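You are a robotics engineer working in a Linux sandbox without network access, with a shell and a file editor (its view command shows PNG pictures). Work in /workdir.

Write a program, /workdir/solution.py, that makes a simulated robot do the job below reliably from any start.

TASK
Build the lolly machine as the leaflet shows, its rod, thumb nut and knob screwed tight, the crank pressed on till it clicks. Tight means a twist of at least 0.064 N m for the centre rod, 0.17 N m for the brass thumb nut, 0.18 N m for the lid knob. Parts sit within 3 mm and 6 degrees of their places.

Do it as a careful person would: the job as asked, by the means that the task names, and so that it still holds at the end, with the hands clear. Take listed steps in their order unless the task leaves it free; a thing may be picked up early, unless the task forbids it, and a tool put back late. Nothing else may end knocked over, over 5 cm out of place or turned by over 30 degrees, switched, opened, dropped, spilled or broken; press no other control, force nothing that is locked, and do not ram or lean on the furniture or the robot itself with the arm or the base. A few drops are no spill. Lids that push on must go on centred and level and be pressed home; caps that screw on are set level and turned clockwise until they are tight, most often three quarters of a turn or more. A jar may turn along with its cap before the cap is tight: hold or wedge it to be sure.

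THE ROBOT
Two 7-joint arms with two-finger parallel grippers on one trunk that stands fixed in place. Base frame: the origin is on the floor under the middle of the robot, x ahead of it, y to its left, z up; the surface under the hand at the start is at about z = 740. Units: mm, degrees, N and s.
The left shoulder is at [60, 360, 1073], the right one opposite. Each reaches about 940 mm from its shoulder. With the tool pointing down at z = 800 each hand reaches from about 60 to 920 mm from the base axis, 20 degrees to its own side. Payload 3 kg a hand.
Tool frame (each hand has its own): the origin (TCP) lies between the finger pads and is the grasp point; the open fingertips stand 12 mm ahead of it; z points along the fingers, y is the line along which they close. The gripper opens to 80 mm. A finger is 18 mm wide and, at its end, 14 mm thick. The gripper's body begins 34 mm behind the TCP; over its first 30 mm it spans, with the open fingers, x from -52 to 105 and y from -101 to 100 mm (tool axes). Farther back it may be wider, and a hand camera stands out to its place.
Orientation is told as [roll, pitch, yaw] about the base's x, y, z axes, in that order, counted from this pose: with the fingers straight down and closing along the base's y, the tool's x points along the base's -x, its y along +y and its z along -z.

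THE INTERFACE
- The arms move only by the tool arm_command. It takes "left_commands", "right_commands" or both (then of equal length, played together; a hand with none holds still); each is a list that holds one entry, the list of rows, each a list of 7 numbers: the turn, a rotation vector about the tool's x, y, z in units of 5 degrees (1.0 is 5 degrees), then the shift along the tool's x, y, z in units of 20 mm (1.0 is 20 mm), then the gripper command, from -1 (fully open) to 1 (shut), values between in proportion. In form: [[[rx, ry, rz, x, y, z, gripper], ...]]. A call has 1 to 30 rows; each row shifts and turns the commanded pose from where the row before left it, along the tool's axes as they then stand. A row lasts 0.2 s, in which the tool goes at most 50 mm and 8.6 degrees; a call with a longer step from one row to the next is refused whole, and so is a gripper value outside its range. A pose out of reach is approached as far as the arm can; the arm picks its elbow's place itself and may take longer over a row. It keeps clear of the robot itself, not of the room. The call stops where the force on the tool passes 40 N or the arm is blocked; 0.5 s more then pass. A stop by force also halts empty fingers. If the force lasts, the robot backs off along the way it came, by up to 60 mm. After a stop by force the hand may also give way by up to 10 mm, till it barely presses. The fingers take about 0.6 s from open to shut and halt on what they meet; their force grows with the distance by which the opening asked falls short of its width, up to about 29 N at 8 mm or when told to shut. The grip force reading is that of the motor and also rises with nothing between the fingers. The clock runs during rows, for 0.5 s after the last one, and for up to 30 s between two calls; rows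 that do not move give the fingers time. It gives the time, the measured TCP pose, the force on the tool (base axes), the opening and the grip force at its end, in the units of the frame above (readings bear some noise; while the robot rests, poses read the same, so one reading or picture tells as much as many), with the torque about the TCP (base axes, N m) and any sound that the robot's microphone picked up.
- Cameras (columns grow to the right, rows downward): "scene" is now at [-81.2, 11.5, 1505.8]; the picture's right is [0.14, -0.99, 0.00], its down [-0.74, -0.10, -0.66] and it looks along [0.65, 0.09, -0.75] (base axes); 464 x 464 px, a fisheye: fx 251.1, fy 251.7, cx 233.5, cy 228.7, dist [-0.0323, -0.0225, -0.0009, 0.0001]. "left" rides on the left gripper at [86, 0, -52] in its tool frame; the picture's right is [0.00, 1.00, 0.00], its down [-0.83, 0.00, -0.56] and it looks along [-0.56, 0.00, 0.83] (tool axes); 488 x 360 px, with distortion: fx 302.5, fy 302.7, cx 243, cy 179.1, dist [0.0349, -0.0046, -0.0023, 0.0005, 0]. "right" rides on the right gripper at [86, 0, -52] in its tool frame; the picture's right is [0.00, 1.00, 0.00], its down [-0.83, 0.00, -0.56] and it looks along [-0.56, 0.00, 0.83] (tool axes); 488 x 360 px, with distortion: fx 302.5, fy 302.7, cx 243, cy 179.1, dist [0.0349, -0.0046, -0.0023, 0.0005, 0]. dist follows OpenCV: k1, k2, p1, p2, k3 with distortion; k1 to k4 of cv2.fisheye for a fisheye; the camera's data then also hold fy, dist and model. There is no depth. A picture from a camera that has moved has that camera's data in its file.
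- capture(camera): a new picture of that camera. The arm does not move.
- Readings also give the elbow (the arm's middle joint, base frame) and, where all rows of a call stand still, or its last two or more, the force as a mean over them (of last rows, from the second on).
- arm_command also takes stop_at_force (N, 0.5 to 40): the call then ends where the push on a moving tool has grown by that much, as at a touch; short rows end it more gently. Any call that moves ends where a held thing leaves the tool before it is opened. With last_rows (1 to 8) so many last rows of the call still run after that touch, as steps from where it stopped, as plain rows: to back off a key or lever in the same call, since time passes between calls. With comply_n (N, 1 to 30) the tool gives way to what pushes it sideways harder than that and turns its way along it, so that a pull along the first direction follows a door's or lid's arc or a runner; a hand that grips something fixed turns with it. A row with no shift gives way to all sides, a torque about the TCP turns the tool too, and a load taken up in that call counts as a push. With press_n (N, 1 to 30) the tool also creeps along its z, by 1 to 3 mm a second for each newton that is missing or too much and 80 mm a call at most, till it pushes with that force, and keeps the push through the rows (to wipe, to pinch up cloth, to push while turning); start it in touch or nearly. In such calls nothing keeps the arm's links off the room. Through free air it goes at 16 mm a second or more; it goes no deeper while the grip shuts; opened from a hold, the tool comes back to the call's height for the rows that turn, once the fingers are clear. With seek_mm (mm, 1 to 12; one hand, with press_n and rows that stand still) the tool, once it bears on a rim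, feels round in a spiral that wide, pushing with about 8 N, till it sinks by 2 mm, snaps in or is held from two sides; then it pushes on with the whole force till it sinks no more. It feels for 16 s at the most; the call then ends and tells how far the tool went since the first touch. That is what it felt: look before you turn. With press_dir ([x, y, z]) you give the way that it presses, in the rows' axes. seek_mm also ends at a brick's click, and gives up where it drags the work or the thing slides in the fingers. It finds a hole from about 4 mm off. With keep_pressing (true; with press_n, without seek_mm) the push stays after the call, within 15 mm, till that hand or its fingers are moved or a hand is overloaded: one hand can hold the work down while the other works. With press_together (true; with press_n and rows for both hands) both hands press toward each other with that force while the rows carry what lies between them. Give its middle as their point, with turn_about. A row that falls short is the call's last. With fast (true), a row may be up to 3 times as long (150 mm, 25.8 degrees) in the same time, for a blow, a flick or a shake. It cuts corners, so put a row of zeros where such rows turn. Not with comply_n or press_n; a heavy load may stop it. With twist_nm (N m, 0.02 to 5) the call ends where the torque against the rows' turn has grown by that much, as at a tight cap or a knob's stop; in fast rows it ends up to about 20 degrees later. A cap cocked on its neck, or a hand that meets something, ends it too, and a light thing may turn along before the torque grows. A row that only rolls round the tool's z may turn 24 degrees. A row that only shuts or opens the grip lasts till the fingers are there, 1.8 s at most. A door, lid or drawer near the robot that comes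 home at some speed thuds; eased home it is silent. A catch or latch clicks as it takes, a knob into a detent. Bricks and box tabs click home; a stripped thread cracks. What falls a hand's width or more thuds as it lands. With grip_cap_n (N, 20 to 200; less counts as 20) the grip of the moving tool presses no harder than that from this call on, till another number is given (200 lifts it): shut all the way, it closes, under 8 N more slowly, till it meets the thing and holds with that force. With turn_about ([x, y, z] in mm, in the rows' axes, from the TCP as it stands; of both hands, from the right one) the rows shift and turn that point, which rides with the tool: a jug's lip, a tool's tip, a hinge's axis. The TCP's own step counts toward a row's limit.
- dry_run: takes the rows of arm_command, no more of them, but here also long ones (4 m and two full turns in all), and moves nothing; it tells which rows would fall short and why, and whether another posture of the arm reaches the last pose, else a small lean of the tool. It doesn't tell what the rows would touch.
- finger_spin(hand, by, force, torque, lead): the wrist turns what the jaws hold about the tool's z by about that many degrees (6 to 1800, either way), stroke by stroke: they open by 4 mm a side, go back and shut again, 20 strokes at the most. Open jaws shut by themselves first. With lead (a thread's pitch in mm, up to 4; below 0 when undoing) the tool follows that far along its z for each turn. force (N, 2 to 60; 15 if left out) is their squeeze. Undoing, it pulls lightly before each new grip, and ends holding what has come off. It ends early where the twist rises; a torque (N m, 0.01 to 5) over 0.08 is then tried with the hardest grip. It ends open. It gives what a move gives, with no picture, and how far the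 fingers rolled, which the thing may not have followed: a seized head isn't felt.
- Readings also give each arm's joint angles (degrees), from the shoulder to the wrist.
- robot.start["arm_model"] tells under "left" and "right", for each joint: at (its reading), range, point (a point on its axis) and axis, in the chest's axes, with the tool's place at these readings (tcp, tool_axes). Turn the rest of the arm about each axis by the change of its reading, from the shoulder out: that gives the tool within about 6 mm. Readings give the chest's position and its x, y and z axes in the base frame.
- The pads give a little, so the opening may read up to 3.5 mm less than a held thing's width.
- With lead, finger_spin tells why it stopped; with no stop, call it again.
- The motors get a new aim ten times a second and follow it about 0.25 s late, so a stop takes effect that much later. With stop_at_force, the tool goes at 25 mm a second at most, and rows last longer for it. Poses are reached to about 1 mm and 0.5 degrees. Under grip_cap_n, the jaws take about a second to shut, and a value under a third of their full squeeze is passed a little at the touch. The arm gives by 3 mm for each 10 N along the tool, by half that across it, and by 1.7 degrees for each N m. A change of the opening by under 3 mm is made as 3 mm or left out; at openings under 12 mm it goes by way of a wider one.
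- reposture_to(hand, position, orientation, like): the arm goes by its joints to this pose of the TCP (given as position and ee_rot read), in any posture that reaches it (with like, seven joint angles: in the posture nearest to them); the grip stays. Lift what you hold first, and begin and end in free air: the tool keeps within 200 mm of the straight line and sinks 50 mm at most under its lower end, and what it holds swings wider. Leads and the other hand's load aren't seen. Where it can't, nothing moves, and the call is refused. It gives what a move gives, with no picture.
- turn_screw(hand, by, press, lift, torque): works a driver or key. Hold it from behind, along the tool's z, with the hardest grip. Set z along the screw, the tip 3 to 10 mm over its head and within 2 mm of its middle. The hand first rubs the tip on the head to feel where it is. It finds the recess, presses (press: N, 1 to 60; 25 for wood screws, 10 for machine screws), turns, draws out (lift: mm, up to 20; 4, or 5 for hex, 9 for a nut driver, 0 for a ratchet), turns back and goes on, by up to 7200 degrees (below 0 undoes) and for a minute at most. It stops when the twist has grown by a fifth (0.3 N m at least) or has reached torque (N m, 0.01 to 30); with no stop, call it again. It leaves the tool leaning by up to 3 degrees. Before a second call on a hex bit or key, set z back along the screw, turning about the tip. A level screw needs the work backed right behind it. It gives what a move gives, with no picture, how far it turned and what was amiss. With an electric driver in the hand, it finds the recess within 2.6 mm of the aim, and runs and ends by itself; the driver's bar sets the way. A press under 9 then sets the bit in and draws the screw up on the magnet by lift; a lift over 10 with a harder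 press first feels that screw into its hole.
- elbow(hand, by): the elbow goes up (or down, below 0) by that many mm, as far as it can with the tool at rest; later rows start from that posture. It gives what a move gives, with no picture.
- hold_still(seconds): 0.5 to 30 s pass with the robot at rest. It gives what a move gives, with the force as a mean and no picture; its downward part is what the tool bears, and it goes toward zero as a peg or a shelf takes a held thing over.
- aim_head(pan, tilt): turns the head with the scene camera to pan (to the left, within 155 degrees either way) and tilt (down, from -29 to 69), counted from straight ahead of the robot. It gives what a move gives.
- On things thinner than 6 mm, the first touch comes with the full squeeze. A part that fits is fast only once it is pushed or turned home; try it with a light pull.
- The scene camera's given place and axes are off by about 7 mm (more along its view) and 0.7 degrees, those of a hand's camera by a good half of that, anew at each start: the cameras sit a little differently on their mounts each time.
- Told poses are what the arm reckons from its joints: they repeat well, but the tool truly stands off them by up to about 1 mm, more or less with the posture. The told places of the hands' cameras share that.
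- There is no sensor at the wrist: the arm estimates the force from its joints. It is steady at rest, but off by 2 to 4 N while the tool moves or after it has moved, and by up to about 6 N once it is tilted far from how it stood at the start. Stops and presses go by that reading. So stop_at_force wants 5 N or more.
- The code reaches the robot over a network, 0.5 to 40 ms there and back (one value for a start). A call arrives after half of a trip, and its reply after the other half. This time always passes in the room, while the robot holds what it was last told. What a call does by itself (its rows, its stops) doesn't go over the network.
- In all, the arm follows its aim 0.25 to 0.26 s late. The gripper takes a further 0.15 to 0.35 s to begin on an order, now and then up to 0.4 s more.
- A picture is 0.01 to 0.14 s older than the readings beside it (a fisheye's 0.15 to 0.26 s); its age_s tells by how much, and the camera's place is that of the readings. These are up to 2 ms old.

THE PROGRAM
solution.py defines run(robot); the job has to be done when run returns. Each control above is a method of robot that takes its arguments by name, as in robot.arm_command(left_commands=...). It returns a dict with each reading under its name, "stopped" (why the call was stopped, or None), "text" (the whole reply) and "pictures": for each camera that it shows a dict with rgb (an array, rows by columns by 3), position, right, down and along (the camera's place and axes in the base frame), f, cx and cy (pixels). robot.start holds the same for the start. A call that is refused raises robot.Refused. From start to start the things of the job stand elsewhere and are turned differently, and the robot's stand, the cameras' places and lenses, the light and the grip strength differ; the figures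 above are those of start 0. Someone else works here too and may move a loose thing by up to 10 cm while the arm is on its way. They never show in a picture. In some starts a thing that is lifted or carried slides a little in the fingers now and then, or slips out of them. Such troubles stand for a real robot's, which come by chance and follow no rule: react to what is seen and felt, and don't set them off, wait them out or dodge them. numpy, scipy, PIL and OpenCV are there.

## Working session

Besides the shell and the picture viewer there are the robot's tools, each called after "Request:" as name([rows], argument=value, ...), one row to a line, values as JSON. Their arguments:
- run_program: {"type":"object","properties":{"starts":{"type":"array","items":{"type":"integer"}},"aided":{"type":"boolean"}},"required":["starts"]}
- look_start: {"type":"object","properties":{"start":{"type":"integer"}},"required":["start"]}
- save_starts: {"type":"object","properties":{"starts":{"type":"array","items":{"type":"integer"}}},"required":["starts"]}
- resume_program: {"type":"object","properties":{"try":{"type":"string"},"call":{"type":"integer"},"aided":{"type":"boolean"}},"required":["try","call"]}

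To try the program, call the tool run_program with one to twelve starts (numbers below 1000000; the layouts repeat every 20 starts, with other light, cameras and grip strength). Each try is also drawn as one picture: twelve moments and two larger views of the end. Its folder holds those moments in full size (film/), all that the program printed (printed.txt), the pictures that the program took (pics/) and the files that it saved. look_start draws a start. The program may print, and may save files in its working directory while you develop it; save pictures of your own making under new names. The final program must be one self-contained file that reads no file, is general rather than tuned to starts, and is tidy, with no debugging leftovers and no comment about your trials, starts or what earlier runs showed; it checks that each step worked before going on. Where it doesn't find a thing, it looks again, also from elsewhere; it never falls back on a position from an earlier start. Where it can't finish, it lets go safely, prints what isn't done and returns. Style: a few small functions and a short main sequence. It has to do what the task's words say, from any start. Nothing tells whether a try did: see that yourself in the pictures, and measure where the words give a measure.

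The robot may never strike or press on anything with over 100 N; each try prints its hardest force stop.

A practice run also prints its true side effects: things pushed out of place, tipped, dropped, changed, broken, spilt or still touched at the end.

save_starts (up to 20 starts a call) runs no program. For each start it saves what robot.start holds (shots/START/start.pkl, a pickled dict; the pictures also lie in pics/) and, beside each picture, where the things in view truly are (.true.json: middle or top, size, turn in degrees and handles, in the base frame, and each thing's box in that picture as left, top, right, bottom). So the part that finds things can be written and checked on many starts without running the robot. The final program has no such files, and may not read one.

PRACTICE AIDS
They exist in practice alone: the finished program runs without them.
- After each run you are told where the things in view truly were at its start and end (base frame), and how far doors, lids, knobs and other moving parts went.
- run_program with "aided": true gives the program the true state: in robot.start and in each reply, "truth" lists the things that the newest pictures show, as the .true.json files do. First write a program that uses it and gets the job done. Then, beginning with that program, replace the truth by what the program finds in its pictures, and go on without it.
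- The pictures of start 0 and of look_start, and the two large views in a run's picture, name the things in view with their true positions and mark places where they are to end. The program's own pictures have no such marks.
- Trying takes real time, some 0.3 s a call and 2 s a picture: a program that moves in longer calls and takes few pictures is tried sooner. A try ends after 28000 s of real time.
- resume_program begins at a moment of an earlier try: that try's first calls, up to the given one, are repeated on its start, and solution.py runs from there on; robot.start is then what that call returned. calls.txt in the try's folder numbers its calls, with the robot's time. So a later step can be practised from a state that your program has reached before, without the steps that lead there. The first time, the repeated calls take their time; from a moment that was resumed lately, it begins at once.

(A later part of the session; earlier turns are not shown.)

```bash
cd /workdir && cat src/j_plan.py
```

```text
Plan = collections.namedtuple('Plan', 'take put hand grip place goal')


def turns_of(name):
    """The turns about its own upright that leave a part looking the same."""
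    return np.array([turn(z=yaw) for yaw in range(0, 360, 360 if name in KEYED else 15)])


def same_places(name, place):
    """The poses in which a part looks as it does at a place."""
    return place[None] if has_heading(name, place) else place @ turns_of(name)


def brace_poses():
    """Tool poses in the body's frame with the shut fingertips just behind it, opposite the crank shaft."""
    poses = []
    for roll, (yaw, tilt) in itertools.product(span(50, 12.5), [(-90, -12), (-90, -25), (-90, -38), (90, 50)]):
        pose = turn(y=roll) @ tool(yaw=yaw, tilt=tilt)
        poses.append(shift(0, 42, 76) @ pose @ shift(-8.7 * np.sign(tilt), 0, -12))
    return np.array(poses)


def plan_brace(bench, hand, pressing):
    """The room and the pose for the other hand to back the body while `hand` is at the pose `pressing`."""
    poses = bench.places['body'] @ brace_poses()
    beside = hand.spheres(hand.postures([pressing])[0], 40)[0]
    room = np.min([bench.rate(bench.other(hand), shift(*back * bench.places['body'][:3, 1]) @ poses, 0, bench.machine(), beside)
                   for back in (0, 15)], 0)
    return room.max(), poses[room.argmax()]


def opening_for(grip):
    return min(grip.width + grip.play, 80)


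def rate_taking(bench, hand, name, grip, places):
    """The room for a grip at each of a part's places; a makeshift, or a grip like a failed one, counts as cramped."""
    poses = places @ grip.skew @ grip.pose
    room = bench.rate(hand, poses, opening_for(grip), [name, 'holder' if in_holder(bench, name) else name])
    for failed in bench.failed_grips:
        room = np.where((abs(poses - failed) < (0.3, 0.3, 0.3, 3)).all((1, 2)), np.minimum(room, 8) - 6, room)
    lowest = (poses[:, 2, :3] @ hand_corners(opening_for(grip)).T).min(1) + poses[:, 2, 3]
    if grip.makeshift:
        room = np.minimum(room - 4, room / 20)
    return np.where((lowest > TABLE - 2) & (abs(poses[:, 2, 1]) < 0.5) & (poses[:, 2, 2] < -0.3), room, -99)


def rate_putting(bench, hand, name, grip, goals):
    """The room for holding a part at each of the goals; at the crank's seat the other hand needs room, too."""
    if name not in SEATS or np.linalg.norm((goals[0] - seats_of(bench, name)[0])[:3, 3]) > 1:
        return bench.rate(hand, goals @ grip.pose, opening_for(grip), [name])
    room = bench.rate(hand, goals @ grip.pose, opening_for(grip), [name, *bench.machine()])
    return np.minimum(room, plan_brace(bench, hand, goals[0] @ grip.pose)[0]) if name == 'crank' else room


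def seats_of(bench, name):
    """The poses that a part may end in."""
    turns = grid([0], [0], [0], [0], [0], (0, -8, 8, -16, 16)) if name == 'dish' else turns_of(name)
    return bench.places['body'] @ SEATS[name] @ turns


def plan_carry(bench, name, grips, goals):
    """The roomiest way to take a part and hold it at one of the goals."""
    options, places = [], same_places(name, bench.places[name])
    takes = [(rate_taking(bench, hand, name, grip, places), hand, grip) for hand in bench.hands for grip in grips]
    for take, hand, grip in sorted(takes, key=lambda entry: -entry[0].max())[:100]:
        put = rate_putting(bench, hand, name, grip, goals)
        options.append(Plan(take.max(), put.max(), hand, grip, places[take.argmax()], goals[put.argmax()]))
    return max(options, key=lambda plan: min(max(plan.take, -8) + 12, plan.put) + 0.01 * (plan.put + 3 * plan.take))


def plan_fitting(bench, name):
    plan = plan_carry(bench, name, GRIPS[name][:1], seats_of(bench, name))
    if len(GRIPS[name]) > 1 and (plan.take < 12 or plan.put < 25):
        plan = plan_carry(bench, name, GRIPS[name], seats_of(bench, name))
    return plan


def skewed(grip, points, up):
    """Variants of a grip whose fingers come down askew of a part's faces, meet nothing else, and turn it as they shut."""
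    pivot = shift(*grip.pose[:3, 3])
    for angle in -36, -20, 20, 36:
        skew = pivot @ turn(*angle * up) @ inv(pivot)
        x, y, z = carry(inv(skew @ grip.pose), points).T
        opening, faces = 2 * abs(y[(abs(x) < 11) & (z < 14)]).max() + 6, y[(abs(x) < 6) & (abs(z - 2) < 7)]
        widest = (grip.width + 22 * np.sin(np.radians(abs(angle)))) / np.cos(np.radians(angle)) + 8
        if opening < min(widest, 80) and min(faces.max(initial=0), -faces.min(initial=0)) > grip.width / 2:
            yield grip._replace(play=opening - grip.width, skew=skew, makeshift=True)


def neck_grips(poses):
    """Grips across either neck of the globe, with the hand clear of the table at each of its poses."""
    level = shift(z=50) @ turn(z=np.degrees(np.arctan2(poses[0][2, 1], poses[0][2, 0])))
    grips = [level @ turn(y=end) @ tool(z=52, yaw=yaw, tilt=tilt) @ shift(z=-3)
             for end, yaw, tilt in itertools.product((0, 180), (0, 180), span(70, 10))]
    return [Grip(grip, 60) for grip in grips if all(carry(pose @ grip, hand_corners(72))[:, 2].min() > TABLE + 2 for pose in poses)]


def pinches(name, poses):
    """Grips whose pads meet opposite faces of a part, with the hand clear of the table at each of the part's poses."""
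    if name == 'globe':
        return neck_grips(poses)
    points, up, grips = SHAPES[name].scatter(2500), poses[0][2, :3], []
    heading = has_heading(name, poses[0])
    axes = np.eye(3)[:1 + 2 * heading] if name in KEYED or not heading else [unit(np.cross(up, UP)), UP]
    for axis, sign, tilt in itertools.product([axis for axis in axes if abs(axis @ up) < 0.5], (1, -1), range(-50, 71, 5)):
        frame = np.eye(4)
        frame[:3, :3] = Rotation.align_vectors([sign * axis, up], np.eye(3)[1:], [1e4, 1])[0].as_matrix()
        frame = frame @ tool(tilt=tilt)
        local = carry(inv(frame), points)
        spots = local[:400] + np.random.default_rng(0).uniform(-7, 7, (400, 3))
        spots[:, 1], corners = local[:, 1].mean(), hand_corners(min(np.ptp(local[:, 1]) + 12, 80))
        heights = [carry(pose @ frame, spots[:, None] + corners)[..., 2].min(1) for pose in poses]
        spots = spots[(np.min(heights, 0) > TABLE + 2) & (np.linalg.norm(spots - local.mean(0), axis=1) < 55)]
        x, y, z = abs(local[:, 0] - spots[:, :1]), local[:, 1], local[:, 2] - spots[:, 2:]
        swept, pad = (x < 11) & (z < 14), (x < 7) & (abs(z - 2) < 7)
        high, low = np.where(swept, y, -99).max(1), np.where(swept, y, 99).min(1)
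        touch = np.minimum((pad & (y > high[:, None] - 0.6)).sum(1), (pad & (y < low[:, None] + 0.6)).sum(1))
        touch = touch * (high - low < 72) * (z.min(1) > -33)
        while touch.max(initial=0) > 4:
            k = touch.argmax()
            grips.append((touch[k], Grip(frame @ shift(spots[k, 0], (high + low)[k] / 2, spots[k, 2]), (high - low)[k])))
            touch = touch * (np.linalg.norm(spots - spots[k], axis=1) > 18)
    most = max([0, *(touch for touch, _ in grips)])
    grips = [grip._replace(makeshift=touch <= 0.6 * most) for touch, grip in grips if touch > 0.25 * most]
    return grips + [variant for grip in grips if heading and not grip.makeshift for variant in skewed(grip, points, up)]


def settings(name, place):
    """Ways to put down a part that lies as given, best first, as (lean aimed at, lean at letting go, grips).

    It is stood upright if it can be, or else turned so that it can be righted next, or else left lying as it is.
    """
    halfway = resting(name, turn(x=-90 if name in ('coin', 'crank') else 75))
    for lean in [] if alike(place, upright(name)) else [upright(name), halfway][:2 - alike(place, halfway, 25)]:
        axis = unit(np.cross(place[2, :3], lean[2, :3]) + (1e-3, 0, 0))
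        for short, drop in (0, 1.5), (12, 1.5), (25, 1.5), (12, 10), (35, 1.5), (45, 1.5), (35, 12), (52, 12), (57, 22):
            up = comes_to_rest(name, (lean @ turn(*1.1 * short * axis))[2, :3])
            if up @ place[2, :3] < 0.85 if lean is halfway else up @ lean[2, :3] > 0.85:
                loose = shift(z=drop) @ resting(name, lean @ turn(*short * axis))
                grips = pinches(name, [place, shift(z=TABLE) @ loose])
                if grips:
                    yield lean, loose, grips
    lean, grips = (upright(name), GRIPS[name]) if alike(place, upright(name)) else (resting(name, place), [])
    grips = grips + pinches(name, [place, shift(z=TABLE + 1.5) @ lean])
    if grips:
        yield lean, shift(z=1.5) @ lean, grips


def free_spots(bench, name, lean):
    """Roomy spots and headings on the table, from which a part with that lean can be taken further."""
    spots = grid(np.arange(400, 700, 25), span(425, 25), [TABLE])
    away = {thing: np.linalg.norm((spots - bench.places[thing])[:, :2, 3], axis=1) for thing in (name, 'body', bench.to_fit()[0])}
    merit = np.minimum(bench.free(name, spots @ lean), 50) - away.pop(name) / 20 + np.min([*away.values()], 0).clip(0, 220) / 4
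    spots = (spots[np.argsort(-merit)[:48:3], None] @ grid([0], [0], [0], [0], [0], range(0, 360, 30))).reshape(-1, 4, 4)
    ready, rooms = alike(lean, upright(name)), [np.full(len(spots), -99)]
    grips = GRIPS[name] if ready else next(settings(name, shift(z=TABLE) @ lean), [[]])[-1]
    for hand, grip in itertools.product(bench.hands, grips[::len(grips) // 60 + 1]):
        onward = rate_putting(bench, hand, name, grip, seats_of(bench, name)).max() if ready else 99
        rooms.append(np.minimum(rate_taking(bench, hand, name, grip, spots @ lean), onward))
    room = np.minimum(np.max(rooms, 0), bench.free(name, spots @ lean) - 20)
    return spots[room > min(room.max() - 5, 15)]


def plan_setting(bench, name):
    """The best way to put a part on a free spot that there is room for, or else the least cramped one."""
    plans = []
    for lean, loose, grips in [] if in_holder(bench, name) else settings(name, bench.places[name]):
        plans.append(plan_carry(bench, name, grips, free_spots(bench, name, lean) @ loose))
        if plans[-1].take > -2 and plans[-1].put > 0 and not plans[-1].grip.makeshift:
            return plans[-1]
    return max([plan for plan in plans if plan.take > -14 and plan.put > 0], key=lambda plan: plan.take, default=None)


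def room_to_fit(bench, name):
    """The room to take a part for fitting; there is none if it has fallen over."""
    return plan_fitting(bench, name).take if name in KEYED or bench.places[name][2, 2] > 0.99 else -99


def room_to_take(bench, name):
    """The room to take a part in any way."""
    places = same_places(name, bench.places[name])
    grips = GRIPS[name] if in_holder(bench, name) else pinches(name, places[:1]) + GRIPS[name] * int(alike(places[0], upright(name)))
    return max([-99, *(rate_taking(bench, hand, name, grip, places).max() for hand in bench.hands for grip in grips)])


def plan_clearing(bench, name):
    """A neighbour that hems a part in, with a plan to move it away; None if there is no such thing."""
    others = [other for other in bench.to_fit() if other != name and not in_holder(bench, other)]
    near = sorted(others, key=lambda other: np.hypot(*(bench.places[other] - bench.places[name])[:2, 3]))[:3]
    room, helpful = room_to_take(bench, name), set()
    for group in *itertools.combinations(near, 1), *itertools.combinations(near, 2):
        if helpful.isdisjoint(group) and room_to_take(bench.supposing(gone=group), name) > max(room + 1, -3):
            helpful.update(group)
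            for other in group:
                plan = plan_setting(bench, other)
                if plan and plan.take > room:
                    return other, plan
    return None


def stud_grips(bench):
    """Grips on the body that there is room for; it hangs best from upright fingers in front of and behind its stud."""
    for tilt, yaws in [(0, (0, 20, 160, 180, 200, 340)), *((tilt, range(0, 360, 20)) for tilt in (0, 20, 35, 50))]:
        grips = [Grip(tool(0, 0, 121 if tilt else 119, yaw, lean), 6) for yaw in yaws for lean in {-tilt, tilt}]
        grips = [grip for grip in grips
                 if any(rate_taking(bench, hand, 'body', grip, bench.places['body'][None]) > 6 for hand in bench.hands)]
        if grips:
            return grips
    return []


def rehearse(bench, site, enough):
    """How cramped the steps would be with the machine at a site; it stops counting at `enough`."""
    trial, lack = bench.supposing(body=site), 0
    for name in bench.to_fit():
        plan = plan_fitting(trial, name)
        lack += max(20 - plan.put, 0) ** 2 + np.clip(6 - plan.take, 0, 8) ** 2
        if plan.take < -3 and lack < enough:
            lack += 3 * np.clip(5 - room_to_take(trial, name), 0, 25) ** 2
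        if lack > enough:
            break
        trial = trial.supposing(built=[name])
    return lack


def likely_sites(bench):
    """Free places for the machine, all unlike each other; close ones with room in front come first."""
    body = bench.places['body']
    sites = grid(np.arange(440, 700, 15), span(240, 15), [TABLE], [0], [0], np.arange(-210, 31, 15))
    gaps = bench.free('body', sites)
    sites, gaps = sites[gaps > 8], gaps[gaps > 8]
    fronts = [sites @ SEATS[name] @ GRIPS[name][0].pose for name in ('dish', 'crank')]
    rooms = [gap_to(moved_spheres(poses, hand_spheres(54)), bench.obstacles(['body', 'dish'])) for poses in fronts]
    yaws = np.array([yaw_of(site) for site in sites])
    way = np.linalg.norm((sites - body)[:, :2, 3], axis=1) / 40
    cost = way - np.minimum(gaps, 20) / 2 - np.minimum(np.min(rooms, 0), 22) + abs(abs(wrap(yaws + 90)) - 45) / 10
    while np.isfinite(cost).any():
        k = cost.argmin()
        yield sites[k]
        cost[(np.linalg.norm((sites - sites[k])[:, :2, 3], axis=1) < 40) & (yaws == yaws[k])] = np.inf


def plan_siting(bench):
    """The plan to carry the machine to where the arms have most room to work on it; None if it had better stay."""
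    least, best, grips = rehearse(bench, bench.places['body'], np.inf) - 25, None, stud_grips(bench)
    for site in itertools.islice(likely_sites(bench), 40):
        if least < 10 or not grips:
            break
        plan = plan_carry(bench, 'body', grips, site[None])
        lack = max(15 - min(plan.take, plan.put), 0) ** 2
        lack += rehearse(bench, site, least - lack)
        if lack < least:
            least, best = lack, plan
    debug('site', '', None, None, least, *(best and (best.goal[:2, 3], yaw_of(best.goal), best.take, best.put, as_six(best.grip.pose @ DOWN)) or ()))
    return best


# ---------------------------------------------------------------- handling parts
```

```bash
cd /workdir && cat src/l_build.py src/z_main.py
```

```text
# How far from its seat each part is lined up; and, if the hand can't follow it all the way, from where it is let slide.
STARTS = dict(dish=20, chute=66, coin=38, crank=14, rod=20, bowl=195, rotor=191, guard=171, seat=170, globe=160, plate=65,
              nut=47, lid=61, knob=27)
SLIDES = {'chute': 42, 'coin': 13, 'rotor': 62, 'guard': 48}
Thread = collections.namedtuple('Thread', 'pitch turns torque')
THREADS = {'rod': Thread(1.0, 6, 0.11), 'nut': Thread(1.25, 6, 0.25), 'knob': Thread(1.25, 3, 0.26)}


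def measure_machine(bench, view):
    """The machine's place as a picture has it, if that should show enough of it."""
    body, shape = bench.places['body'], machine_shape(*bench.built)
    if view.count(shape, body) < 60:
        return body
    pose, edges = refit([view], shape, body, (3, 3, 0, 0, 0, 2), body, grid(span(12, 1.5), span(12, 1.5), [0], [0], [0], span(12, 3)))
    debug('machine', '', view, [(n, pose @ inv(body) @ p) for n, p in bench.machine().items()], as_six(inv(body) @ pose)[[0, 1, 5]], edges)
    if edges < 0.24:
        raise Trouble('the machine is not where it was')
    return pose


def way_in(bench, name):
    """The frame at a part's seat whose z points back along the way that the part goes in."""
    return bench.places['body'] @ SEATS[name] @ turn(x=90 * (name == 'crank'))


def offset(bench, name, pose):
    """How far a part is beside its way in, and how far along it from its seat."""
    return (inv(way_in(bench, name)) @ pose)[:3, 3]


def before_seat(bench, name, gap, aside=(0, 0)):
    return shift(*way_in(bench, name)[:3, :3] @ (*aside, gap)) @ bench.places['body'] @ SEATS[name]


def side_view(bench, hand):
    """The other hand's picture of the load, across the first camera's line of sight and placed by the machine in it."""
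    pose, body = hand.pose @ hand.held, bench.places['body']
    view = bench.look_at(pose[:3, 3], 230, yaw_of(hand.pose @ DOWN) + np.outer((-1, 1), 90 + span(45, 15)).ravel(), -40)
    seen = measure_machine(bench, view.behind((SHAPES[hand.load], pose)))
    blockers = [*view.blockers, *hand.fingers(), (machine_shape(*bench.built), body)]
    return view.seen_from(body @ inv(seen) @ view.camera).behind(*blockers)


def line_up(bench, hand, gap, from_side=False):
    """Holds the load at a gap from its seat, going by pictures that show both."""
    view = hand.look()
    slide = measure_load(hand, [view])
    bench.places['body'] = measure_machine(bench, view.behind((SHAPES[hand.load], hand.pose @ hand.held)))
    if from_side or hand.load == 'rod' or hand.load in ('chute', 'coin') and slide > 3:
        measure_load(hand, [view, side_view(bench, hand)])
    hand.settle(aim_for(hand, before_seat(bench, hand.load, gap)))


def feel_height(bench, hand):
    """Finds how low the rod hangs, which pictures tell poorly, by touching the body's top with it behind the stud."""
    line_up(bench, hand, 50)
    hand.reach(aim_for(hand, before_seat(bench, 'rod', 50, (0, 17))), speed=50)
    if not hand.move(shift(z=-60) @ hand.pose, speed=12, stop_at_force=6):
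        raise Trouble('the rod does not meet the body')
    debug('felt', 'rod', None, None, offset(bench, 'rod', hand.pose @ hand.held), hand.force)
    hand.held = hand.held @ shift(z=-offset(bench, 'rod', hand.pose @ hand.held)[2])
    hand.reach(*[aim_for(hand, before_seat(bench, 'rod', STARTS['rod'], (0, y))) for y in (17, 0)], speed=50)


def fetch(bench, name):
    make_ready(bench, name)
    plan = plan_fitting(bench, name)
    debug('plan', name, None, None, plan.hand.side, plan.take, plan.put, [grip is plan.grip for grip in GRIPS[name]].index(True))
    take(bench, name, plan)
    start = shift(*STARTS[name] * way_in(bench, name)[:3, 2]) @ plan.goal
    bench.travel(plan.hand, shift(z=max(TABLE + 155 - start[2, 3], 15)) @ start @ plan.grip.pose)
    if name == 'rod':
        feel_height(bench, plan.hand)
    elif start[2, 3] < TABLE + 120:
        line_up(bench, plan.hand, STARTS[name])
    else:
        plan.hand.move(start @ plan.grip.pose, stop_at_force=6)
    return plan.hand


def feed_in(bench, hand):
    """Brings the load to its seat or its thread; where it catches, it backs off and tries a little to the side."""
    name, caught, misses = hand.load, np.inf, 0
    end = THREADS[name].pitch * THREADS[name].turns if name in THREADS else SLIDES.get(name, 0)
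    to_camera, stride = yaw_of(inv(way_in(bench, name)) @ hand.pose), 1.0 if name in ('dish', 'plate', 'lid') else 0.55
    for peck in range(32):
        gap = offset(bench, name, hand.pose @ hand.held)[2]
        debug('fed', name, None, None, offset(bench, name, hand.pose @ hand.held), hand.force, misses)
        missed = peck and gap < end - 4.5
        if not missed and gap < end + (12 if name in SLIDES else 3 if name in bench.loose else min(3 + misses / 4, 5.5)):
            return
        misses, caught = (0, np.inf) if missed else (0, gap) if gap < caught - 3 else (misses + 1, min(gap, caught))
        if stride * misses ** 0.5 > 2.9:
            break
        aside = carry(turn(z=to_camera + 137.5 * (misses - 1)), (stride * misses ** 0.5, 0, 0))[:2]
        back = STARTS[name] if missed else gap + 4 * bool(hand.stopped)
        hand.reach(shift(*(back - gap) * way_in(bench, name)[:3, 2]) @ hand.pose, speed=50)
        if misses % 6 == 0:
            line_up(bench, hand, back, (missed or misses) and name != 'crank')
        hand.settle(aim_for(hand, before_seat(bench, name, back, aside)))
        goal = aim_for(hand, before_seat(bench, name, SLIDES.get(name, end - 6), aside))
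        hand.move(goal, speed=8 if misses or back < 70 else 25, stop_at_force=5)
    hand.reach(shift(*20 * way_in(bench, name)[:3, 2]) @ hand.pose, speed=50)
    raise Trouble(f'the {name} does not go in')


def slot_in(bench, hand):
    """Enters a plate corner first, along the slot's back wall, and lowers it as far as the fingers can follow."""
    corner = [(-17.5, -2, 4, 11), (-17.5, -2, -4.5, 11), (-17.5, 1, -4.5, 11), (-25.2, 1, -4.5, 11),
              (-25.8, 1, -5, 6), (-25.8, 0.6, -6, 3), (-25, 0, -8, 0)]
    name = hand.load
    for attempt in range(4):
        line_up(bench, hand, STARTS[name], attempt > 0)
        mouth = bench.places['body'] @ shift(0, -53.4, 82)
        path = [aim_for(hand, mouth @ shift(x, y, z) @ turn(y=-lean) @ shift(x=25)) for x, y, z, lean in corner]
        hand.settle(path[0])
        if not any(hand.move(pose, speed=25, stop_at_force=10) for pose in path[1:]):
            hand.move(aim_for(hand, before_seat(bench, name, SLIDES[name])), speed=25, stop_at_force=8)
        debug('slotted', name, None, None, offset(bench, name, hand.pose @ hand.held), hand.force)
        if not hand.stopped:
            return
        hand.reach(shift(z=45) @ hand.pose, speed=50)
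    raise Trouble(f'the {name} does not enter its slot')


def brace(bench, hand):
    """Backs the body with the other hand's fingertips."""
    other, back = bench.other(hand), bench.places['body'][:3, 1]
    room, pose = plan_brace(bench, hand, aim_for(hand, before_seat(bench, 'crank', 0)))
    debug('brace', '', None, None, room, as_six(inv(bench.places['body']) @ pose @ inv(DOWN)))
    bench.travel(other, shift(*15 * back) @ pose, 0)
    other.move(shift(*-2 * back) @ pose, speed=15, stop_at_force=5)


def push_till_click(hand, way, reach):
    """Pushes in small steps, then eases off; tells whether there was a click."""
    start, forces = hand.pose, []
    for _ in range(reach):
        hand.play([np.r_[2 * way @ hand.pose[:3, :3], 0, 0, 0]])
        debug('push', '', None, None, (hand.pose - start)[:3, 3] @ way, hand.force @ way, hand.force)
        forces.append(-hand.force @ way)
        if 'snap' in hand.text or hand.stopped or forces[-1] > 33 or (hand.pose - start)[:3, 3] @ way > reach:
            break
    clicked = 'snap' in hand.text
    if not clicked and max(forces) < 13:
        hand.reach(shift(*-15 * way) @ start, speed=40)
        raise Trouble('the crank is not on its shaft')
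    hand.stay(2, press_n=1, press_dir=list(way @ hand.pose[:3, :3]))
    return clicked


def press_on(bench, hand):
    """Pushes the crank on its shaft until it clicks: in the grip, or if it slides there, with the shut fingers."""
    brace(bench, hand)
    feed_in(bench, hand)
    back, other, holding = bench.places['body'][:3, 1], bench.other(hand), hand.pose
    clicked = 'snap' in hand.text or push_till_click(hand, back, 11)
    release(bench, hand)
    if not clicked:
        hand.reach(shift(*-28 * back - 7 * UP) @ holding, speed=60)
        hand.grip(0)
        clicked = push_till_click(hand, back, 36)
        hand.reach(shift(*-10 * back) @ hand.pose, speed=60)
    if clicked:
        bench.loose.remove('crank')
    lift_off(hand)
    other.reach(shift(*15 * back) @ other.pose, speed=80)
    bench.park(other)


def tighten(bench, hand):
    """Screws the load down until the twist is reached twice running; if it has slid in the fingers, it is gripped anew."""
    name, thread, tight = hand.load, THREADS[hand.load], 0
    bench.places[name], hand.load, opening = hand.pose @ hand.held, None, float(hand.width) + 10
    proper = tool(*(bench.places[name] @ GRIPS[name][0].pose)[:3, 3], yaw_of(hand.pose @ DOWN))
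    if hand.miss(proper) > 4:
        debug('regrip', name, None, None, as_six(inv(proper) @ hand.pose))
        hand.grip(opening)
        hand.settle(proper, speed=40)
    x, y, lowest = hand.pose[:3, 3] - offset(bench, name, bench.places[name]) * UP
    for _ in range(thread.turns + 3):
        try:
            hand.call('finger_spin', hand=hand.side, by=45 if tight else 720, force=25, torque=thread.torque, lead=thread.pitch)
            tight = (tight + 1) * ('rose to the torque' in hand.text)
            debug('spun', name, None, None, as_six(inv(shift(x, y, lowest)) @ hand.pose @ DOWN), hand.joints[6])
            if 'nothing' in hand.text:
                raise Trouble(f'the fingers lost the {name}')
        finally:
            hand.grip(opening)
        if tight == 2:
            return bench.loose.remove(name)
        hand.settle(tool(x, y, max(hand.pose[2, 3], lowest), yaw_of(hand.pose @ DOWN)))
    raise Trouble(f'the {name} does not get tight')


def view_machine(bench, name, sides=(-1, 1)):
    """A picture of a part's seat, from in front if it is there, which also brings the machine's place up to date."""
    seat = SEATS.get(name, shift(y=-1))
    yaws = 90 + np.outer(sides, np.arange(10, 50 if seat[1, 3] else 180, 15)).ravel()
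    view = bench.look_at(centre(name, bench.places['body'] @ seat), 165 + SHAPES[name].radius, yaw_of(bench.places['body']) + yaws)
    bench.places['body'] = measure_machine(bench, view.behind((SHAPES[name], bench.places['body'] @ seat)) if name in SEATS else view)
    return view


def inspect(bench, name):
    """Looks for a part at its seat, on its way in or cocked; tells how far it is from its seat, if it is there."""
    views, shape, least = [], SHAPES[name], {'chute': 0.33, 'coin': 0.34, 'crank': 0.37, 'seat': 0.5, 'globe': 0.25}.get(name, 0.43)
    for sides in (-1, 1), [-1], [1]:
        views.append(view_machine(bench, name, sides).behind((machine_shape(*bench.built), bench.places['body'])))
        seat, nudges = before_seat(bench, name, 0), grid([0], [0], np.arange(0, SLIDES.get(name, 0) + 12, 0.5))
        pose, edges = refit(views[-1:], shape, seat, (0.6, 0.6, 0.6, 0.5, 0.5), way_in(bench, name), nudges)
        debug('inspect', name, views[-1], [*bench.machine().items(), (name, pose)], as_six(inv(seat) @ pose), edges)
        if edges > least:
            bench.places[name] = pose
            return abs(offset(bench, name, pose)[2])
    nudges = grid(span(6, 2), span(6, 2), (2, 5, 8), span(15, 5), span(15, 5))
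    pose, edges = refit(views, shape, seat, (2, 2, 2, 3, 3), way_in(bench, name), nudges)
    for view in views: debug('cocked', name, view, [(name, pose)], as_six(inv(seat) @ pose), edges)
    if edges > min(least + 0.1, 0.52):
        bench.places[name] = pose
        return np.linalg.norm(carry(pose, shape.hull) - carry(seat, shape.hull), axis=1).max()
    return None


def make_ready(bench, name):
    """Moves a part, or what hems it in, until it lies so that a hand has room to take it for fitting."""
    for _ in range(8):
        room = room_to_fit(bench, name)
        if room > -3:
            return
        moved, plan = name, plan_setting(bench, name)
        if not plan or plan.take < -3:
            moved, plan = plan_clearing(bench, name) or (moved, plan)
            if moved == name and place_body(bench):
                continue
        debug('not ready', name, None, None, room, bench.places[name][2, :3], moved, *(plan and (plan.hand.side, plan.take, plan.put, plan.goal[2, :3]) or ()))
        if room > -14 and (not plan or plan.take < room):
            return
        if not plan:
            raise Trouble(f'the {name} lies so that no hand can take it')
        take(bench, moved, plan)
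        set_down(bench, plan.hand, plan.goal)
        if not make_sure(bench, moved, centre(moved, plan.goal), leans_of(moved)):
            raise Trouble(f'the {moved} did not stay where it was put')
    raise Trouble(f'the {name} does not stay upright')


def in_machine(bench, name):
    return np.hypot(*offset(bench, name, bench.places[name])[:2]) < 12 and offset(bench, name, bench.places[name])[2] < STARTS[name]


def accept(bench, name, gap):
    """Counts a part as fitted if it is seen at its seat and, where it has to be, is fastened."""
    if gap is not None and gap < 2.8 and name not in bench.loose:
        del bench.places[name]
        bench.built.append(name)
    return name in bench.built


def take_again(bench, name):
    """Takes hold of a part that has got part of the way in; unless it is screwed or pressed on, it is lifted."""
    plan, place = plan_fitting(bench, name), bench.places[name]
    plan = plan._replace(place=place @ turn(z=yaw_of(inv(place) @ plan.goal)))
    (grasp if name in ('crank', *THREADS) else take)(bench, name, plan)
    return plan.hand


def install(bench, name):
    hand = (take_again if in_machine(bench, name) else fetch)(bench, name)
    if name == 'crank':
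        press_on(bench, hand)
    else:
        (slot_in if name in ('chute', 'coin') else feed_in)(bench, hand)
        bench.park(bench.other(hand))
        (tighten if name in THREADS else release)(bench, hand)
        lift_off(hand)
    if not accept(bench, name, inspect(bench, name)):
        raise Trouble(f'the {name} is not fast in its place')


def place_body(bench, name='body'):
    """Stands the machine where there is room to go on, while it is light enough to lift; tells whether it was moved."""
    plan = 'coin' not in bench.built and plan_siting(bench)
    if plan:
        take(bench, name, plan)
        set_down(bench, plan.hand, plan.goal)
    view_machine(bench, name)
    if plan and not alike(plan.grip.pose, DOWN):
        place_body(bench)
    return bool(plan)


class Stuck(Exception):
    """There is no way to go on."""


def free_hands(bench):
    """Draws in an arm that is at full stretch, and puts back what the hands hold."""
    for hand in bench.hands:
        if hand.joints[3] < 45:
            hand.move(shift(*50 * unit(hand.pivots[0] - hand.pose[:3, 3])) @ hand.pose, stop_at_force=6)
        if hand.load:
            put_back(bench, hand)


def over_seat(bench, name, pose):
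    return name in SEATS and np.hypot(*(centre(name, pose) - centre(name, before_seat(bench, name, 0)))[:2]) < 15


def landing(bench, name, pose):
    """Where a part that was lost at a pose is taken to be until it is seen: straight below, in the machine or on the table."""
    return before_seat(bench, name, 6) if over_seat(bench, name, pose) else on_table(*centre(name, pose)[:2]) @ upright(name)


def take_stock(bench, name):
    """Frees the hands and finds the machine and a part again; tells whether the part has ended up fitted."""
    free_hands(bench)
    near, near_seat = centre(name, bench.places[name]), over_seat(bench, name, bench.places[name])
    try:
        view_machine(bench, 'body')
    except Trouble:
        search(bench, 'body', bench.places['body'][:3, 3], [upright('body')])
        if name != 'body':
            place_body(bench)
    if name == 'body':
        return False
    if bench.touched != name and bench.touched in bench.to_fit():
        search(bench, bench.touched, centre(bench.touched, bench.places[bench.touched]), leans_of(bench.touched))
    gap = inspect(bench, name) if near_seat else None
    if gap is None and not (name in SLOTS and search_holder(bench, name)):
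        search(bench, name, near, leans_of(name))
    return accept(bench, name, gap)


def persist(bench, step, name):
    """Carries out a step; after trouble it takes stock and tries again."""
    for attempt in range(8):
        try:
            if not (attempt and take_stock(bench, name)):
                step(bench, name)
            return
        except Trouble as trouble:
            debug('TROUBLE', str(trouble), None, None, getattr(trouble, 'pose', np.eye(4))[:3, 3])
            if isinstance(trouble, Slip):
                bench.places[trouble.name] = landing(bench, trouble.name, trouble.pose)
    raise Stuck(f'the {name} could not be fitted')

def clear_away(bench):
    """Puts down whatever is held and takes both hands out of the way."""
    with contextlib.suppress(Trouble):
        free_hands(bench)
    for hand in bench.hands:
        with contextlib.suppress(Trouble):
            if hand.load:
                hand.move(shift(z=TABLE - hand.pose[2, 3]) @ hand.pose, speed=25, stop_at_force=6)
                release(bench, hand)
            bench.park(hand)


def run(robot):
    bench = Bench(robot)
    try:
        find_things(bench)
        persist(bench, place_body, 'body')
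        for name in SEATS:
            persist(bench, install, name)
        print('The lolly machine is built.')
    except (Trouble, Stuck) as reason:
        print(f'Stopped: {reason}. Not fitted:', ', '.join(bench.to_fit()))
    clear_away(bench)
```

```bash
cd /workdir && ./lr 057_start290 798 1200 220 120; ./lr 057_start303 670 700 260 40
```

```text
[798 1296s] search plate d138 1.3
[810 1313s] closer plate d139 0.4 0.38 [0. 1. 0.] [427.53  78.13 769.74]
[810 1313s] not ready plate  -99 [0. 1. 0.] plate right 45.95 55.54 [0. 0. 1.]
[818 1338s] measure plate d142 [-1.07 -0.    0.13  0.    1.29  0.  ] 0.73 0.72
[822 1342s] measure plate d143 [ 0.09 -0.   -0.06 -0.   -0.03 -0.  ] 0.72 0.68
[827 1348s] gripped plate  54.4 59.57 [ 2.4 -1.   1.7]
[828 1349s] TROUBLE the fingers missed the plate  [0. 0. 0.]
[829 1349s] NOW plate [427.0, 77.0, 768.0] -119.0 90 @ 829
[839 1365s] search plate d145 1.33
[851 1382s] closer plate d146 0.57 0.44 [0.17 0.99 0.01] [427.43  77.07 767.83]
[851 1382s] not ready plate  -99 [0.17 0.99 0.01] plate right 2.0 57.1 [0. 0. 1.]
[859 1410s] measure plate d149 [-0.23  0.04 -0.62 -0.01 -0.04 -0.  ] 0.71 0.71
[863 1414s] measure plate d150 [-0.03  0.02 -0.14 -0.01 -0.06 -0.  ] 0.68 0.66
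[869 1420s] gripped plate  54.4 59.58 [ 1.7 -2.2  1.7]
[870 1422s] TROUBLE the fingers missed the plate  [0. 0. 0.]
[871 1422s] NOW plate [427.0, 77.0, 768.0] -119.0 90 @ 871
[881 1438s] search plate d152 1.08
[893 1455s] closer plate d153 0.39 0.35 [0. 1. 0.] [427.42  77.44 769.76]
[898 1474s] search plate d156 1.02
[910 1493s] closer plate d157 0.41 0.38 [0. 1. 0.] [426.55  78.4  769.69]
[910 1493s] not ready plate  -99 [0. 1. 0.] plate right 40.66 55.71 [0. 0. 1.]
[918 1520s] measure plate d160 [-0.53 -0.07  1.92 -0.    0.85  0.  ] 0.34 0.35
[922 1524s] measure plate d161 [-0.04 -0.19 -0.22  0.    0.06  0.  ] 0.32 0.19
[922 1524s] TROUBLE the plate is not where it was  [0. 0. 0.]
[923 1524s] NOW plate [427.0, 77.0, 768.0] -119.0 90 @ 923
[933 1540s] search plate d163 1.31
[945 1558s] closer plate d164 0.39 0.35 [0. 1. 0.] [427.13  77.88 769.69]
[950 1577s] search plate d167 1.14
[962 1597s] closer plate d168 0.39 0.42 [0. 1. 0.] [426.84  78.37 769.72]
[967 1616s] search plate d171 0
[972 1626s] search plate d172 0.77
[984 1645s] closer plate d173 0.16 -0.06 [-0.18  0.81 -0.56] [335.27 -35.05 766.46]
[992 1672s] search plate d176 0.31
[996 1676s] search plate d177 0
[1000 1684s] search plate d178 0
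[1004 1687s] search plate d179 0
[1010 1697s] search plate d180 0
[1016 1708s] search plate d181 0
[1022 1715s] search plate d182 0.26
[1026 1719s] search plate d183 0.61
[1038 1734s] closer plate d184 0.1 0.06 [0.   0.71 0.7 ] [ 476.65 -607.51  762.79]
[1042 1746s] search plate d187 0.8
[1050 1760s] closer plate d188 0.22 -1.0 [0. 1. 0.] [ 913.13 -637.25  769.79]
[1056 1776s] search plate d190 0
[1060 1779s] search plate d191 0
[1064 1783s] search plate d192 0.67
[1078 1803s] closer plate d193 0.31 -0.43 [0. 1. 0.] [685.69 253.6  769.78]
[1082 1816s] search plate d196 0
[1086 1821s] search plate d197 0
[1092 1832s] search plate d198 0.81
[1106 1855s] closer plate d199 0.34 -1.0 [0. 1. 0.] [699.2  239.98 769.78]
[1112 1873s] search plate d202 0
[1116 1877s] search plate d203 0
[1122 1887s] search plate d204 0
[1128 1897s] search plate d205 0.62
[1142 1917s] closer plate d206 0.44 -1.0 [-0.37  0.8   0.48] [689.85 205.33 778.05]
[1148 1958s] not ready plate  -99 [-0.37  0.8   0.48] plate left -12.0 62.18 [-0.33  0.71  0.62]
[1150 1969s]    > arm_command stopped in row 11 (left hand): TOUCH
[1150 1969s] held up   [-11.57  18.64  33.25  -0.21   0.14   0.02] [  5.   14.9  11.9 126.1  49.5   9.9  56.2]
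[1150 1969s] TROUBLE the left hand was held up: stopped in row 11 (left hand): the force on the tool changed by as much as was asked; the commanded pose now lies on the row's line, as far along as the tool got  [0. 0. 0.
[1159 1981s] search plate d211 0
[1163 1986s] search plate d212 0
[1167 1992s] search plate d213 1.0
[1179 2010s] closer plate d214 0.55 0.42 [-0.2   0.98  0.  ] [427.54  77.58 767.84]
[1179 2010s] not ready plate  -99 [-0.2   0.98  0.  ] plate left 2.0 57.57 [0. 0. 1.]
[1184 2026s] measure plate d217 [ 0.02  0.05  0.03  0.03 -0.16 -0.  ] 0.62 0.64
[1188 2029s] measure plate d218 [-0.01  0.03  0.12 -0.    0.01  0.  ] 0.63 0.6
[1194 2036s] gripped plate  54.8 59.65 [-1.5  0.3  1.9]
[1195 2037s] TROUBLE the fingers missed the plate  [0. 0. 0.]
[1196 2037s] NOW plate [425.0, 79.0, 768.0] -133.0 84 @ 1196
[1196 2037s] FAILED the plate could not be fitted
[1199 2039s] snap  d219
[670 1033s] inspect seat d118 [-0.75  0.23 -0.59 -0.14 -0.08 -0.  ] 0.7
[670 1033s] TRUTH body [  0.08 -26.47  58.  ] yaw -0.25 tilt 0 [  0. 117.] @ 670
[670 1033s] TRUTH seat [ -1.02   0.8  141.  ] yaw -63.25 tilt 0 [133. 149.] @ 670
[671 1034s] plan globe  right 64.36 64.52 0
[676 1042s] measure globe d119 [0.45 0.11 0.05 0.   0.   0.  ] 0.55 0.55
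[680 1046s] measure globe d120 [ 0.1  -0.03  0.11  0.    0.    0.  ] 0.57 0.62
[686 1051s]    > arm_command stopped in row 1 (right hand): the force on the tool passed its limit at 40 N (the readings are from after the stop); the commanded pose is now the measured one
[686 1051s] gripped globe  59.2 60 [1.7 2.6 2. ]
[688 1052s] load globe d121 [ 0.02  0.34  0.03  0.12 -0.09  0.17] 0.46 0.55 59.2 
[692 1059s] fed globe  [  0.91   0.35 159.42] [3.2 1.8 3.4] 0
[695 1060s] load globe d122 [-0.02  0.15  0.58  0.22 -0.54 -0.04] 0.44 0.43 59.2 
```

```bash
cd /workdir && cat dev/m4.py; grep -h -e "felt" -e regrip -e INJECT -e "SLIDE" runs/057*/log.txt | cut -c1-150 | head -80
```

```text
RNG=np.random.default_rng(int(os.getcwd().split('start')[-1]))
DEPTH=dict(dish=5,chute=7,coin=8,crank=4,rod=27,bowl=5,rotor=4,guard=5,seat=3,globe=5,plate=3,nut=7,lid=4,knob=9)
SLIDE={n:(RNG.uniform(.4,1)*d,RNG.uniform(-14,14)*(0 if n=='crank' else .5 if n in('rod','seat','plate','rotor') else 1)) for n,d in DEPTH.items() if n in('rod','coin') or RNG.random()<(.7 if n in('chute','knob','nut') else .15)}
TIP={'globe':RNG.random()<.3}
BACK={n:RNG.random()<.3 for n in SLOTS}; _fetch=fetch
def fetch(bench,name):
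    h=_fetch(bench,name)
    if BACK.pop(name,0): raise Trouble('own put back of the '+name)
    return h
_close,_take=close_in,take
def close_in(bench,name,plan):
    _close(bench,name,plan); h=plan.hand; DEV['nom']=None
    if name in SLIDE and not TIP.get(name) and any(plan.grip is g for g in GRIPS[name]):
        d,th=SLIDE.pop(name); DEV['nom']=h.pose; say('INJECT',name,d,th); h.settle(shift(z=d)@h.pose@turn(y=th))
def take(bench,name,plan):
    _take(bench,name,plan); h=plan.hand
    if DEV['nom'] is not None: h.held=inv(DEV['nom'])@h.taken_at@h.held; h.taken_at=DEV['nom']
    if TIP.pop(name,0):
        h.reach(shift(z=15)@h.pose); h.reach(h.pose@turn(y=np.sign(h.pose[2,0])*-RNG.uniform(45,65))); h.load=None; h.grip(80); say('DROP',name); h.stay(10); lift_off(h)
        raise Slip(name,h.pose@h.held)
def run(robot):
    bench=begin(robot,STATE)
    try:
        if not STATE or 'survey' in STATE: persist(bench,place_body,'body'); tell(bench,'body'); save(bench,'body')
        for name in SEATS:
            if name not in bench.built: persist(bench,install,name); tell(bench,'body',name); save(bench,name)
        for h in bench.hands: bench.park(h)
        say('DONE')
    except Exception as t:
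        import traceback
        say('FAILED',t if isinstance(t,(Trouble,Stuck)) else traceback.format_exc()); save(bench,'trouble')
        for h in bench.hands: snap(h)
        bench.hands[0].robot.capture(camera='scene'); tell(bench,[n for n in SEATS if n not in bench.built][0])
    robot.aim_head(pan=120,tilt=-20)
STATE=None
[132 193s] INJECT chute 4.24 -10.37
[192 260s] INJECT coin 5.91 0.7
[274 385s] INJECT crank 2.05 0.0
[347 473s] INJECT rod 21.13 5.43
[369 504s] felt rod  [-0.78 17.8  12.26] [-0.6  0.  -0.5]
[384 521s] regrip rod  [ -0.64   0.12 -20.61   0.1    4.1   -0.  ]
[204 334s] INJECT chute 2.92 6.15
[261 401s] INJECT coin 6.24 0.17
[501 841s] INJECT crank 2.02 0.0
[557 912s] INJECT rod 10.99 6.57
[579 941s] felt rod  [-1.08 17.84 10.42] [-0.2  0.5 -0.2]
[693 1122s] felt rod  [ 0.35 16.22  1.05] [-1.6 -1.1 -0.5]
[747 1345s] INJECT bowl 3.76 -1.94
[908 1561s] INJECT globe 3.38 11.42
[1088 1779s] regrip nut  [ 0.07 -0.22  2.04  0.1   5.1  -0.  ]
[180 269s] INJECT chute 4.4 -6.95
[239 339s] INJECT coin 6.82 9.27
[353 473s] INJECT rod 22.06 0.22
[375 500s] felt rod  [ 0.59 17.4  21.99] [ 0.3 -2.5 -0.8]
[391 517s] regrip rod  [ -0.24   0.25 -21.54   0.1    0.4   -0.  ]
[748 1099s] INJECT nut 4.98 -11.08
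[768 1124s] regrip nut  [  1.47  -0.06  -5.17  -0.5  -11.1   -0.05]
[817 1343s] INJECT lid 2.59 8.29
[881 1421s] INJECT knob 8.34 -11.18
[139 201s] INJECT chute 4.26 11.95
[200 280s] INJECT coin 7.45 6.53
[408 637s] INJECT crank 1.7 -0.0
[469 708s] INJECT rod 20.23 -2.83
[488 732s] felt rod  [ 0.04 17.81 12.1 ] [ 1.2 -1.   0.6]
[600 903s] felt rod  [ 0.82 18.01  1.  ] [-0.2 -0.9  2.7]
[910 1464s] INJECT nut 3.64 -9.27
[975 1530s] regrip nut  [ -0.6   -0.    -1.65   0.1  -10.3    0.01]
[1058 1784s] INJECT knob 6.5 5.07
[1088 1817s] regrip knob  [-0.16  0.03 -6.55  0.3   2.5  -0.01]
[313 421s] INJECT coin 7.99 1.58
[425 549s] INJECT rod 14.79 2.88
[447 577s] felt rod  [-0.61 17.85 15.14] [-0.2  0.   0. ]
[466 596s] regrip rod  [ -0.42   0.36 -14.74   0.2    2.6   -0.  ]
[635 988s] INJECT seat 2.93 -2.65
[730 1102s] INJECT globe 3.38 -5.18
[874 1262s] INJECT nut 6.66 5.43
[909 1299s] regrip nut  [ 0.88 -0.16 -6.25 -0.8   4.3   0.03]
[1006 1590s] INJECT knob 5.6 -7.69
[1095 1679s] regrip knob  [  0.62   1.25  -4.31  -0.2  -14.7   -0.03]
[137 194s] INJECT chute 6.19 -6.33
[195 260s] INJECT coin 7.12 -10.99
[310 393s] INJECT rod 24.39 -4.22
[329 417s] felt rod  [-0.14 15.69 14.17] [ 0.9  0.  -0.7]
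[438 586s] felt rod  [ 0.36 17.18 -0.15] [0.  0.7 1.1]
[817 1231s] INJECT nut 3.84 -6.6
[839 1256s] regrip nut  [ 1.51  0.1  -4.12 -0.1  -4.4  -0.  ]
[964 1583s] INJECT knob 3.65 3.53
[210 260s] INJECT coin 5.04 3.54
[500 747s] INJECT rod 23.61 -4.81
[519 772s] felt rod  [ 0.81 17.76 13.18] [0.  1.7 0.3]
[538 792s] regrip rod  [  0.23  -0.17 -21.35  -0.1   -4.9   -0.  ]
[581 993s] INJECT bowl 3.02 -12.97
[726 1160s] INJECT guard 3.03 -12.48
[1043 1628s] INJECT nut 3.81 4.94
[1063 1652s] regrip nut  [-0.81  0.13 -2.63 -0.    6.1  -0.  ]
[1107 1859s] INJECT lid 1.63 9.76
[1278 2114s] INJECT knob 6.07 0.38
[1330 2164s] regrip knob  [ 1.54  0.17 -6.92 -0.1  -2.4  -0.  ]
[159 215s] INJECT chute 4.67 1.38
[218 284s] INJECT coin 3.57 3.28
[353 439s] INJECT rod 19.17 -5.65
[370 466s] felt rod  [ 0.27 17.13 10.27] [ 1.4  2.6 -0.3]
[389 486s] regrip rod  [ -0.12   0.24 -19.27  -0.2   -5.4   -0.01]
[641 987s] INJECT globe 2.39 -9.9
[825 1222s] INJECT nut 3.42 5.14
[848 1251s] regrip nut  [ 0.16 -0.01 -3.12 -0.3   4.8   0.01]
[935 1518s] INJECT knob 3.95 6.43
[109 171s] INJECT dish 2.9 -9.83
[310 461s] INJECT coin 7.85 9.77
[779 1328s] INJECT rod 11.12 -6.83
[801 1358s] felt rod  [-0.77 16.96  0.38] [-0.9 -0.2  1.3]
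[820 1378s] regrip rod  [ -0.26  -0.02 -10.55  -0.3   -7.2   -0.02]
[1278 2214s] INJECT globe 3.54 -9.22
[1360 2321s] INJECT nut 3.35 -8.54
[1417 2379s] regrip nut  [ 1.81 -0.12 -3.85 -0.1  -8.3  -0.01]
```

```bash
cd /workdir && grep -h "gripped globe" runs/05[0-7]*/log.txt | awk '{print $5, $7,$8,$9,$10}' | tr '\n' ';' | cut -c1-3000; echo; sed -n 676,690p runs/057_start303/calls.txt | cut -c1-400; ls runs/057_start303 | head -30
```

```text
58.9 [-0.2 -2.9 1.3] ;59.4 [0.4 0.8 0.7] ;59.2 [-0.1 -1.1 -0.9] ;58.8 [-1.7 -0.6 5.2] ;59.2 [-1.2 0.4 5. ];59.2 [-0.7 1.7 2.3] ;59.4 [0.3 0.7 1.2] ;59.3 [-1.3 -3.3 1. ];58.8 [ 1.3 -2.2 -0.5];59.3 [ 1.2 -1.8 1.4];59.2 [-1.8 1. 0.6] ;59.4 [ 0.7 -0.8 -0.2];58.7 [2.2 0.5 2.2] ;59.5 [-1.4 0.6 2. ];59.2 [-0.9 2.9 -0.4] ;59.6 [1.5 2. 0.5] ;59.4 [-1.2 -1.6 2.9] ;58.7 [-1.4 0.8 1.4] ;59.0 [-0.8 -0.3 2.3] ;58.8 [-1.5 -1.1 3. ];59.3 [-2.7 1.3 3.1] ;59.3 [ 1.5 -1.3 -0.5];58.6 [ 1. -0.9 -2.2];58.9 [-1.5 0.4 3.7] ;59.3 [0.2 1.4 0.7] ;59.4 [ 1.1 -1.5 2.9];59.3 [-0.5 1.6 -1.1] ;59.2 [ 1. -2.4 -0.8];58.8 [1.5 1.1 0.1] ;59.2 [-0.4 0.1 2.4] ;59.2 [-1.5 4.2 -0.7] ;59.1 [1.1 0.9 0.7] ;59.6 [-2. -1.9 2. ];59.4 [ 2.2 -0.9 6.;58.8 [-1.1 -0.5 -1. ];58.8 [ 1.4 -2. -0.3];59.1 [-1.2 0.3 -2.3] ;58.9 [-1.8 -2.4 -2.4] ;59.1 [-0.1 -0.4 1.8] ;59.0 [-0.4 -2.3 4.9] ;58.4 [1.7 0.1 1.9] ;58.8 [ 2.9 2.2 -0.6];58.9 [-1.7 2.5 -1.7] ;59.2 [-2.9 -0.1 -2.1] ;59.1 [ 1. -0.5 3.6];59.5 [-0.6 2.1 1.3] ;59.2 [0. 4.1 2. ];58.6 [ 0.2 1.5 -1.4];59.0 [-0.1 0.2 0.8] ;59.5 [-0.9 -0.4 2.6] ;58.5 [-0.7 0.2 0.4] ;59.0 [ 0.7 -1.4 0.9];59.1 [-0.7 -0.1 -0.6] ;59.1 [ 1.4 -0.3 2.3];59.2 [1.6 0. 4. ];59.4 [ 0.8 -3.5 4.;59.4 [ 0.6 -0.3 -0.7];59.0 [-1.8 0. 0.4] ;59.0 [ 2.3 0.9 -0.6];59.5 [-1.2 -0.8 1.5] ;59.3 [0.3 1. 2.9] ;59.3 [-0.5 0.1 -1.6] ;58.6 [-2.1 -0.7 -0.5] ;59.2 [-0.9 -1. 2.5] ;59.5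 [-1.2 0.3 0.6] ;59.4 [-0.1 1.8 3.4] ;59.6 [-0.9 0.5 1.1] ;59.4 [ 0.2 0.8 -0.6];58.5 [-1.7 -0.1 -1.3] ;58.7 [-1.1 -0.3 0.1] ;59.4 [-1.1 -0.6 3.3] ;59.2 [-1.7 0. 2.5] ;58.9 [-1.2 -0.4 0. ];58.8 [ 0.8 -0.3 0.1];58.8 [0.4 2.5 0.6] ;58.4 [1.9 0.8 1.1] ;59.1 [-0.1 0.2 -1.4] ;58.9 [ 0.2 0.4 -0.7];58.9 [ 1.3 -0.3 1.9];59.6 [-1.3 -3.7 1.6] ;59.2 [-0.6 -0.6 -1.3] ;58.8 [-2.1 -2.2 1. ];58.8 [-4.7 -2. 4.3] ;58.6 [-3.1 -3.5 2.8] ;59.0 [ 2. 0.3 -0.6];58.8 [ 1.8 -0.5 0.6];59.2 [ 0.5 -0.6 3.6];59.0 [ 2.9 -0.8 1.5];58.6 [-0.2 -0.4 2.1] ;58.6 [ 1.6 0.1 -0.8];58.8 [-3.1 -2.4 -3.9] ;59.2 [1.7 2.6 2. ];59.0 [-2. 0.7 4.1] ;59.4 [ 0.5 1.5 -0.9];59.0 [-0.3 0.1 2.7] ;58.8 [-0.2 2. -0.2] ;59.2 [ 1. 2.5 -0.2];58.8 [ 0.5 -2.6 1.7];58.5 [-1. -1.6 3.1] ;59.1 [ 0.5 -0.3 1.6];59.2 [ 3.5 0.7 -0.2];59.1 [-0.6 -0.8 1.8] ;59.0 [ 2.7 -1. 2.;

676 1041.6 s capture
677 1042.8 s arm_command
678 1044.9 s arm_command
679 1045.6 s arm_command
680 1045.6 s capture
681 1047.2 s arm_command
682 1047.9 s arm_command
683 1048.7 s arm_command
684 1049.4 s arm_command
685 1050.1 s arm_command
686 1051.1 s arm_command
687 1051.8 s arm_command
688 1051.8 s capture
689 1053.0 s arm_command
690 1057.2 s arm_command
body.pkl
bowl.pkl
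calls.txt
chute.pkl
coin.pkl
crank.pkl
dbg
dish.pkl
film
film.png
globe.pkl
guard.pkl
knob.pkl
lid.pkl
log.txt
nut.pkl
pics
plate.pkl
printed.txt
rod.pkl
rotor.pkl
seat.pkl
solution.py
survey.pkl
```

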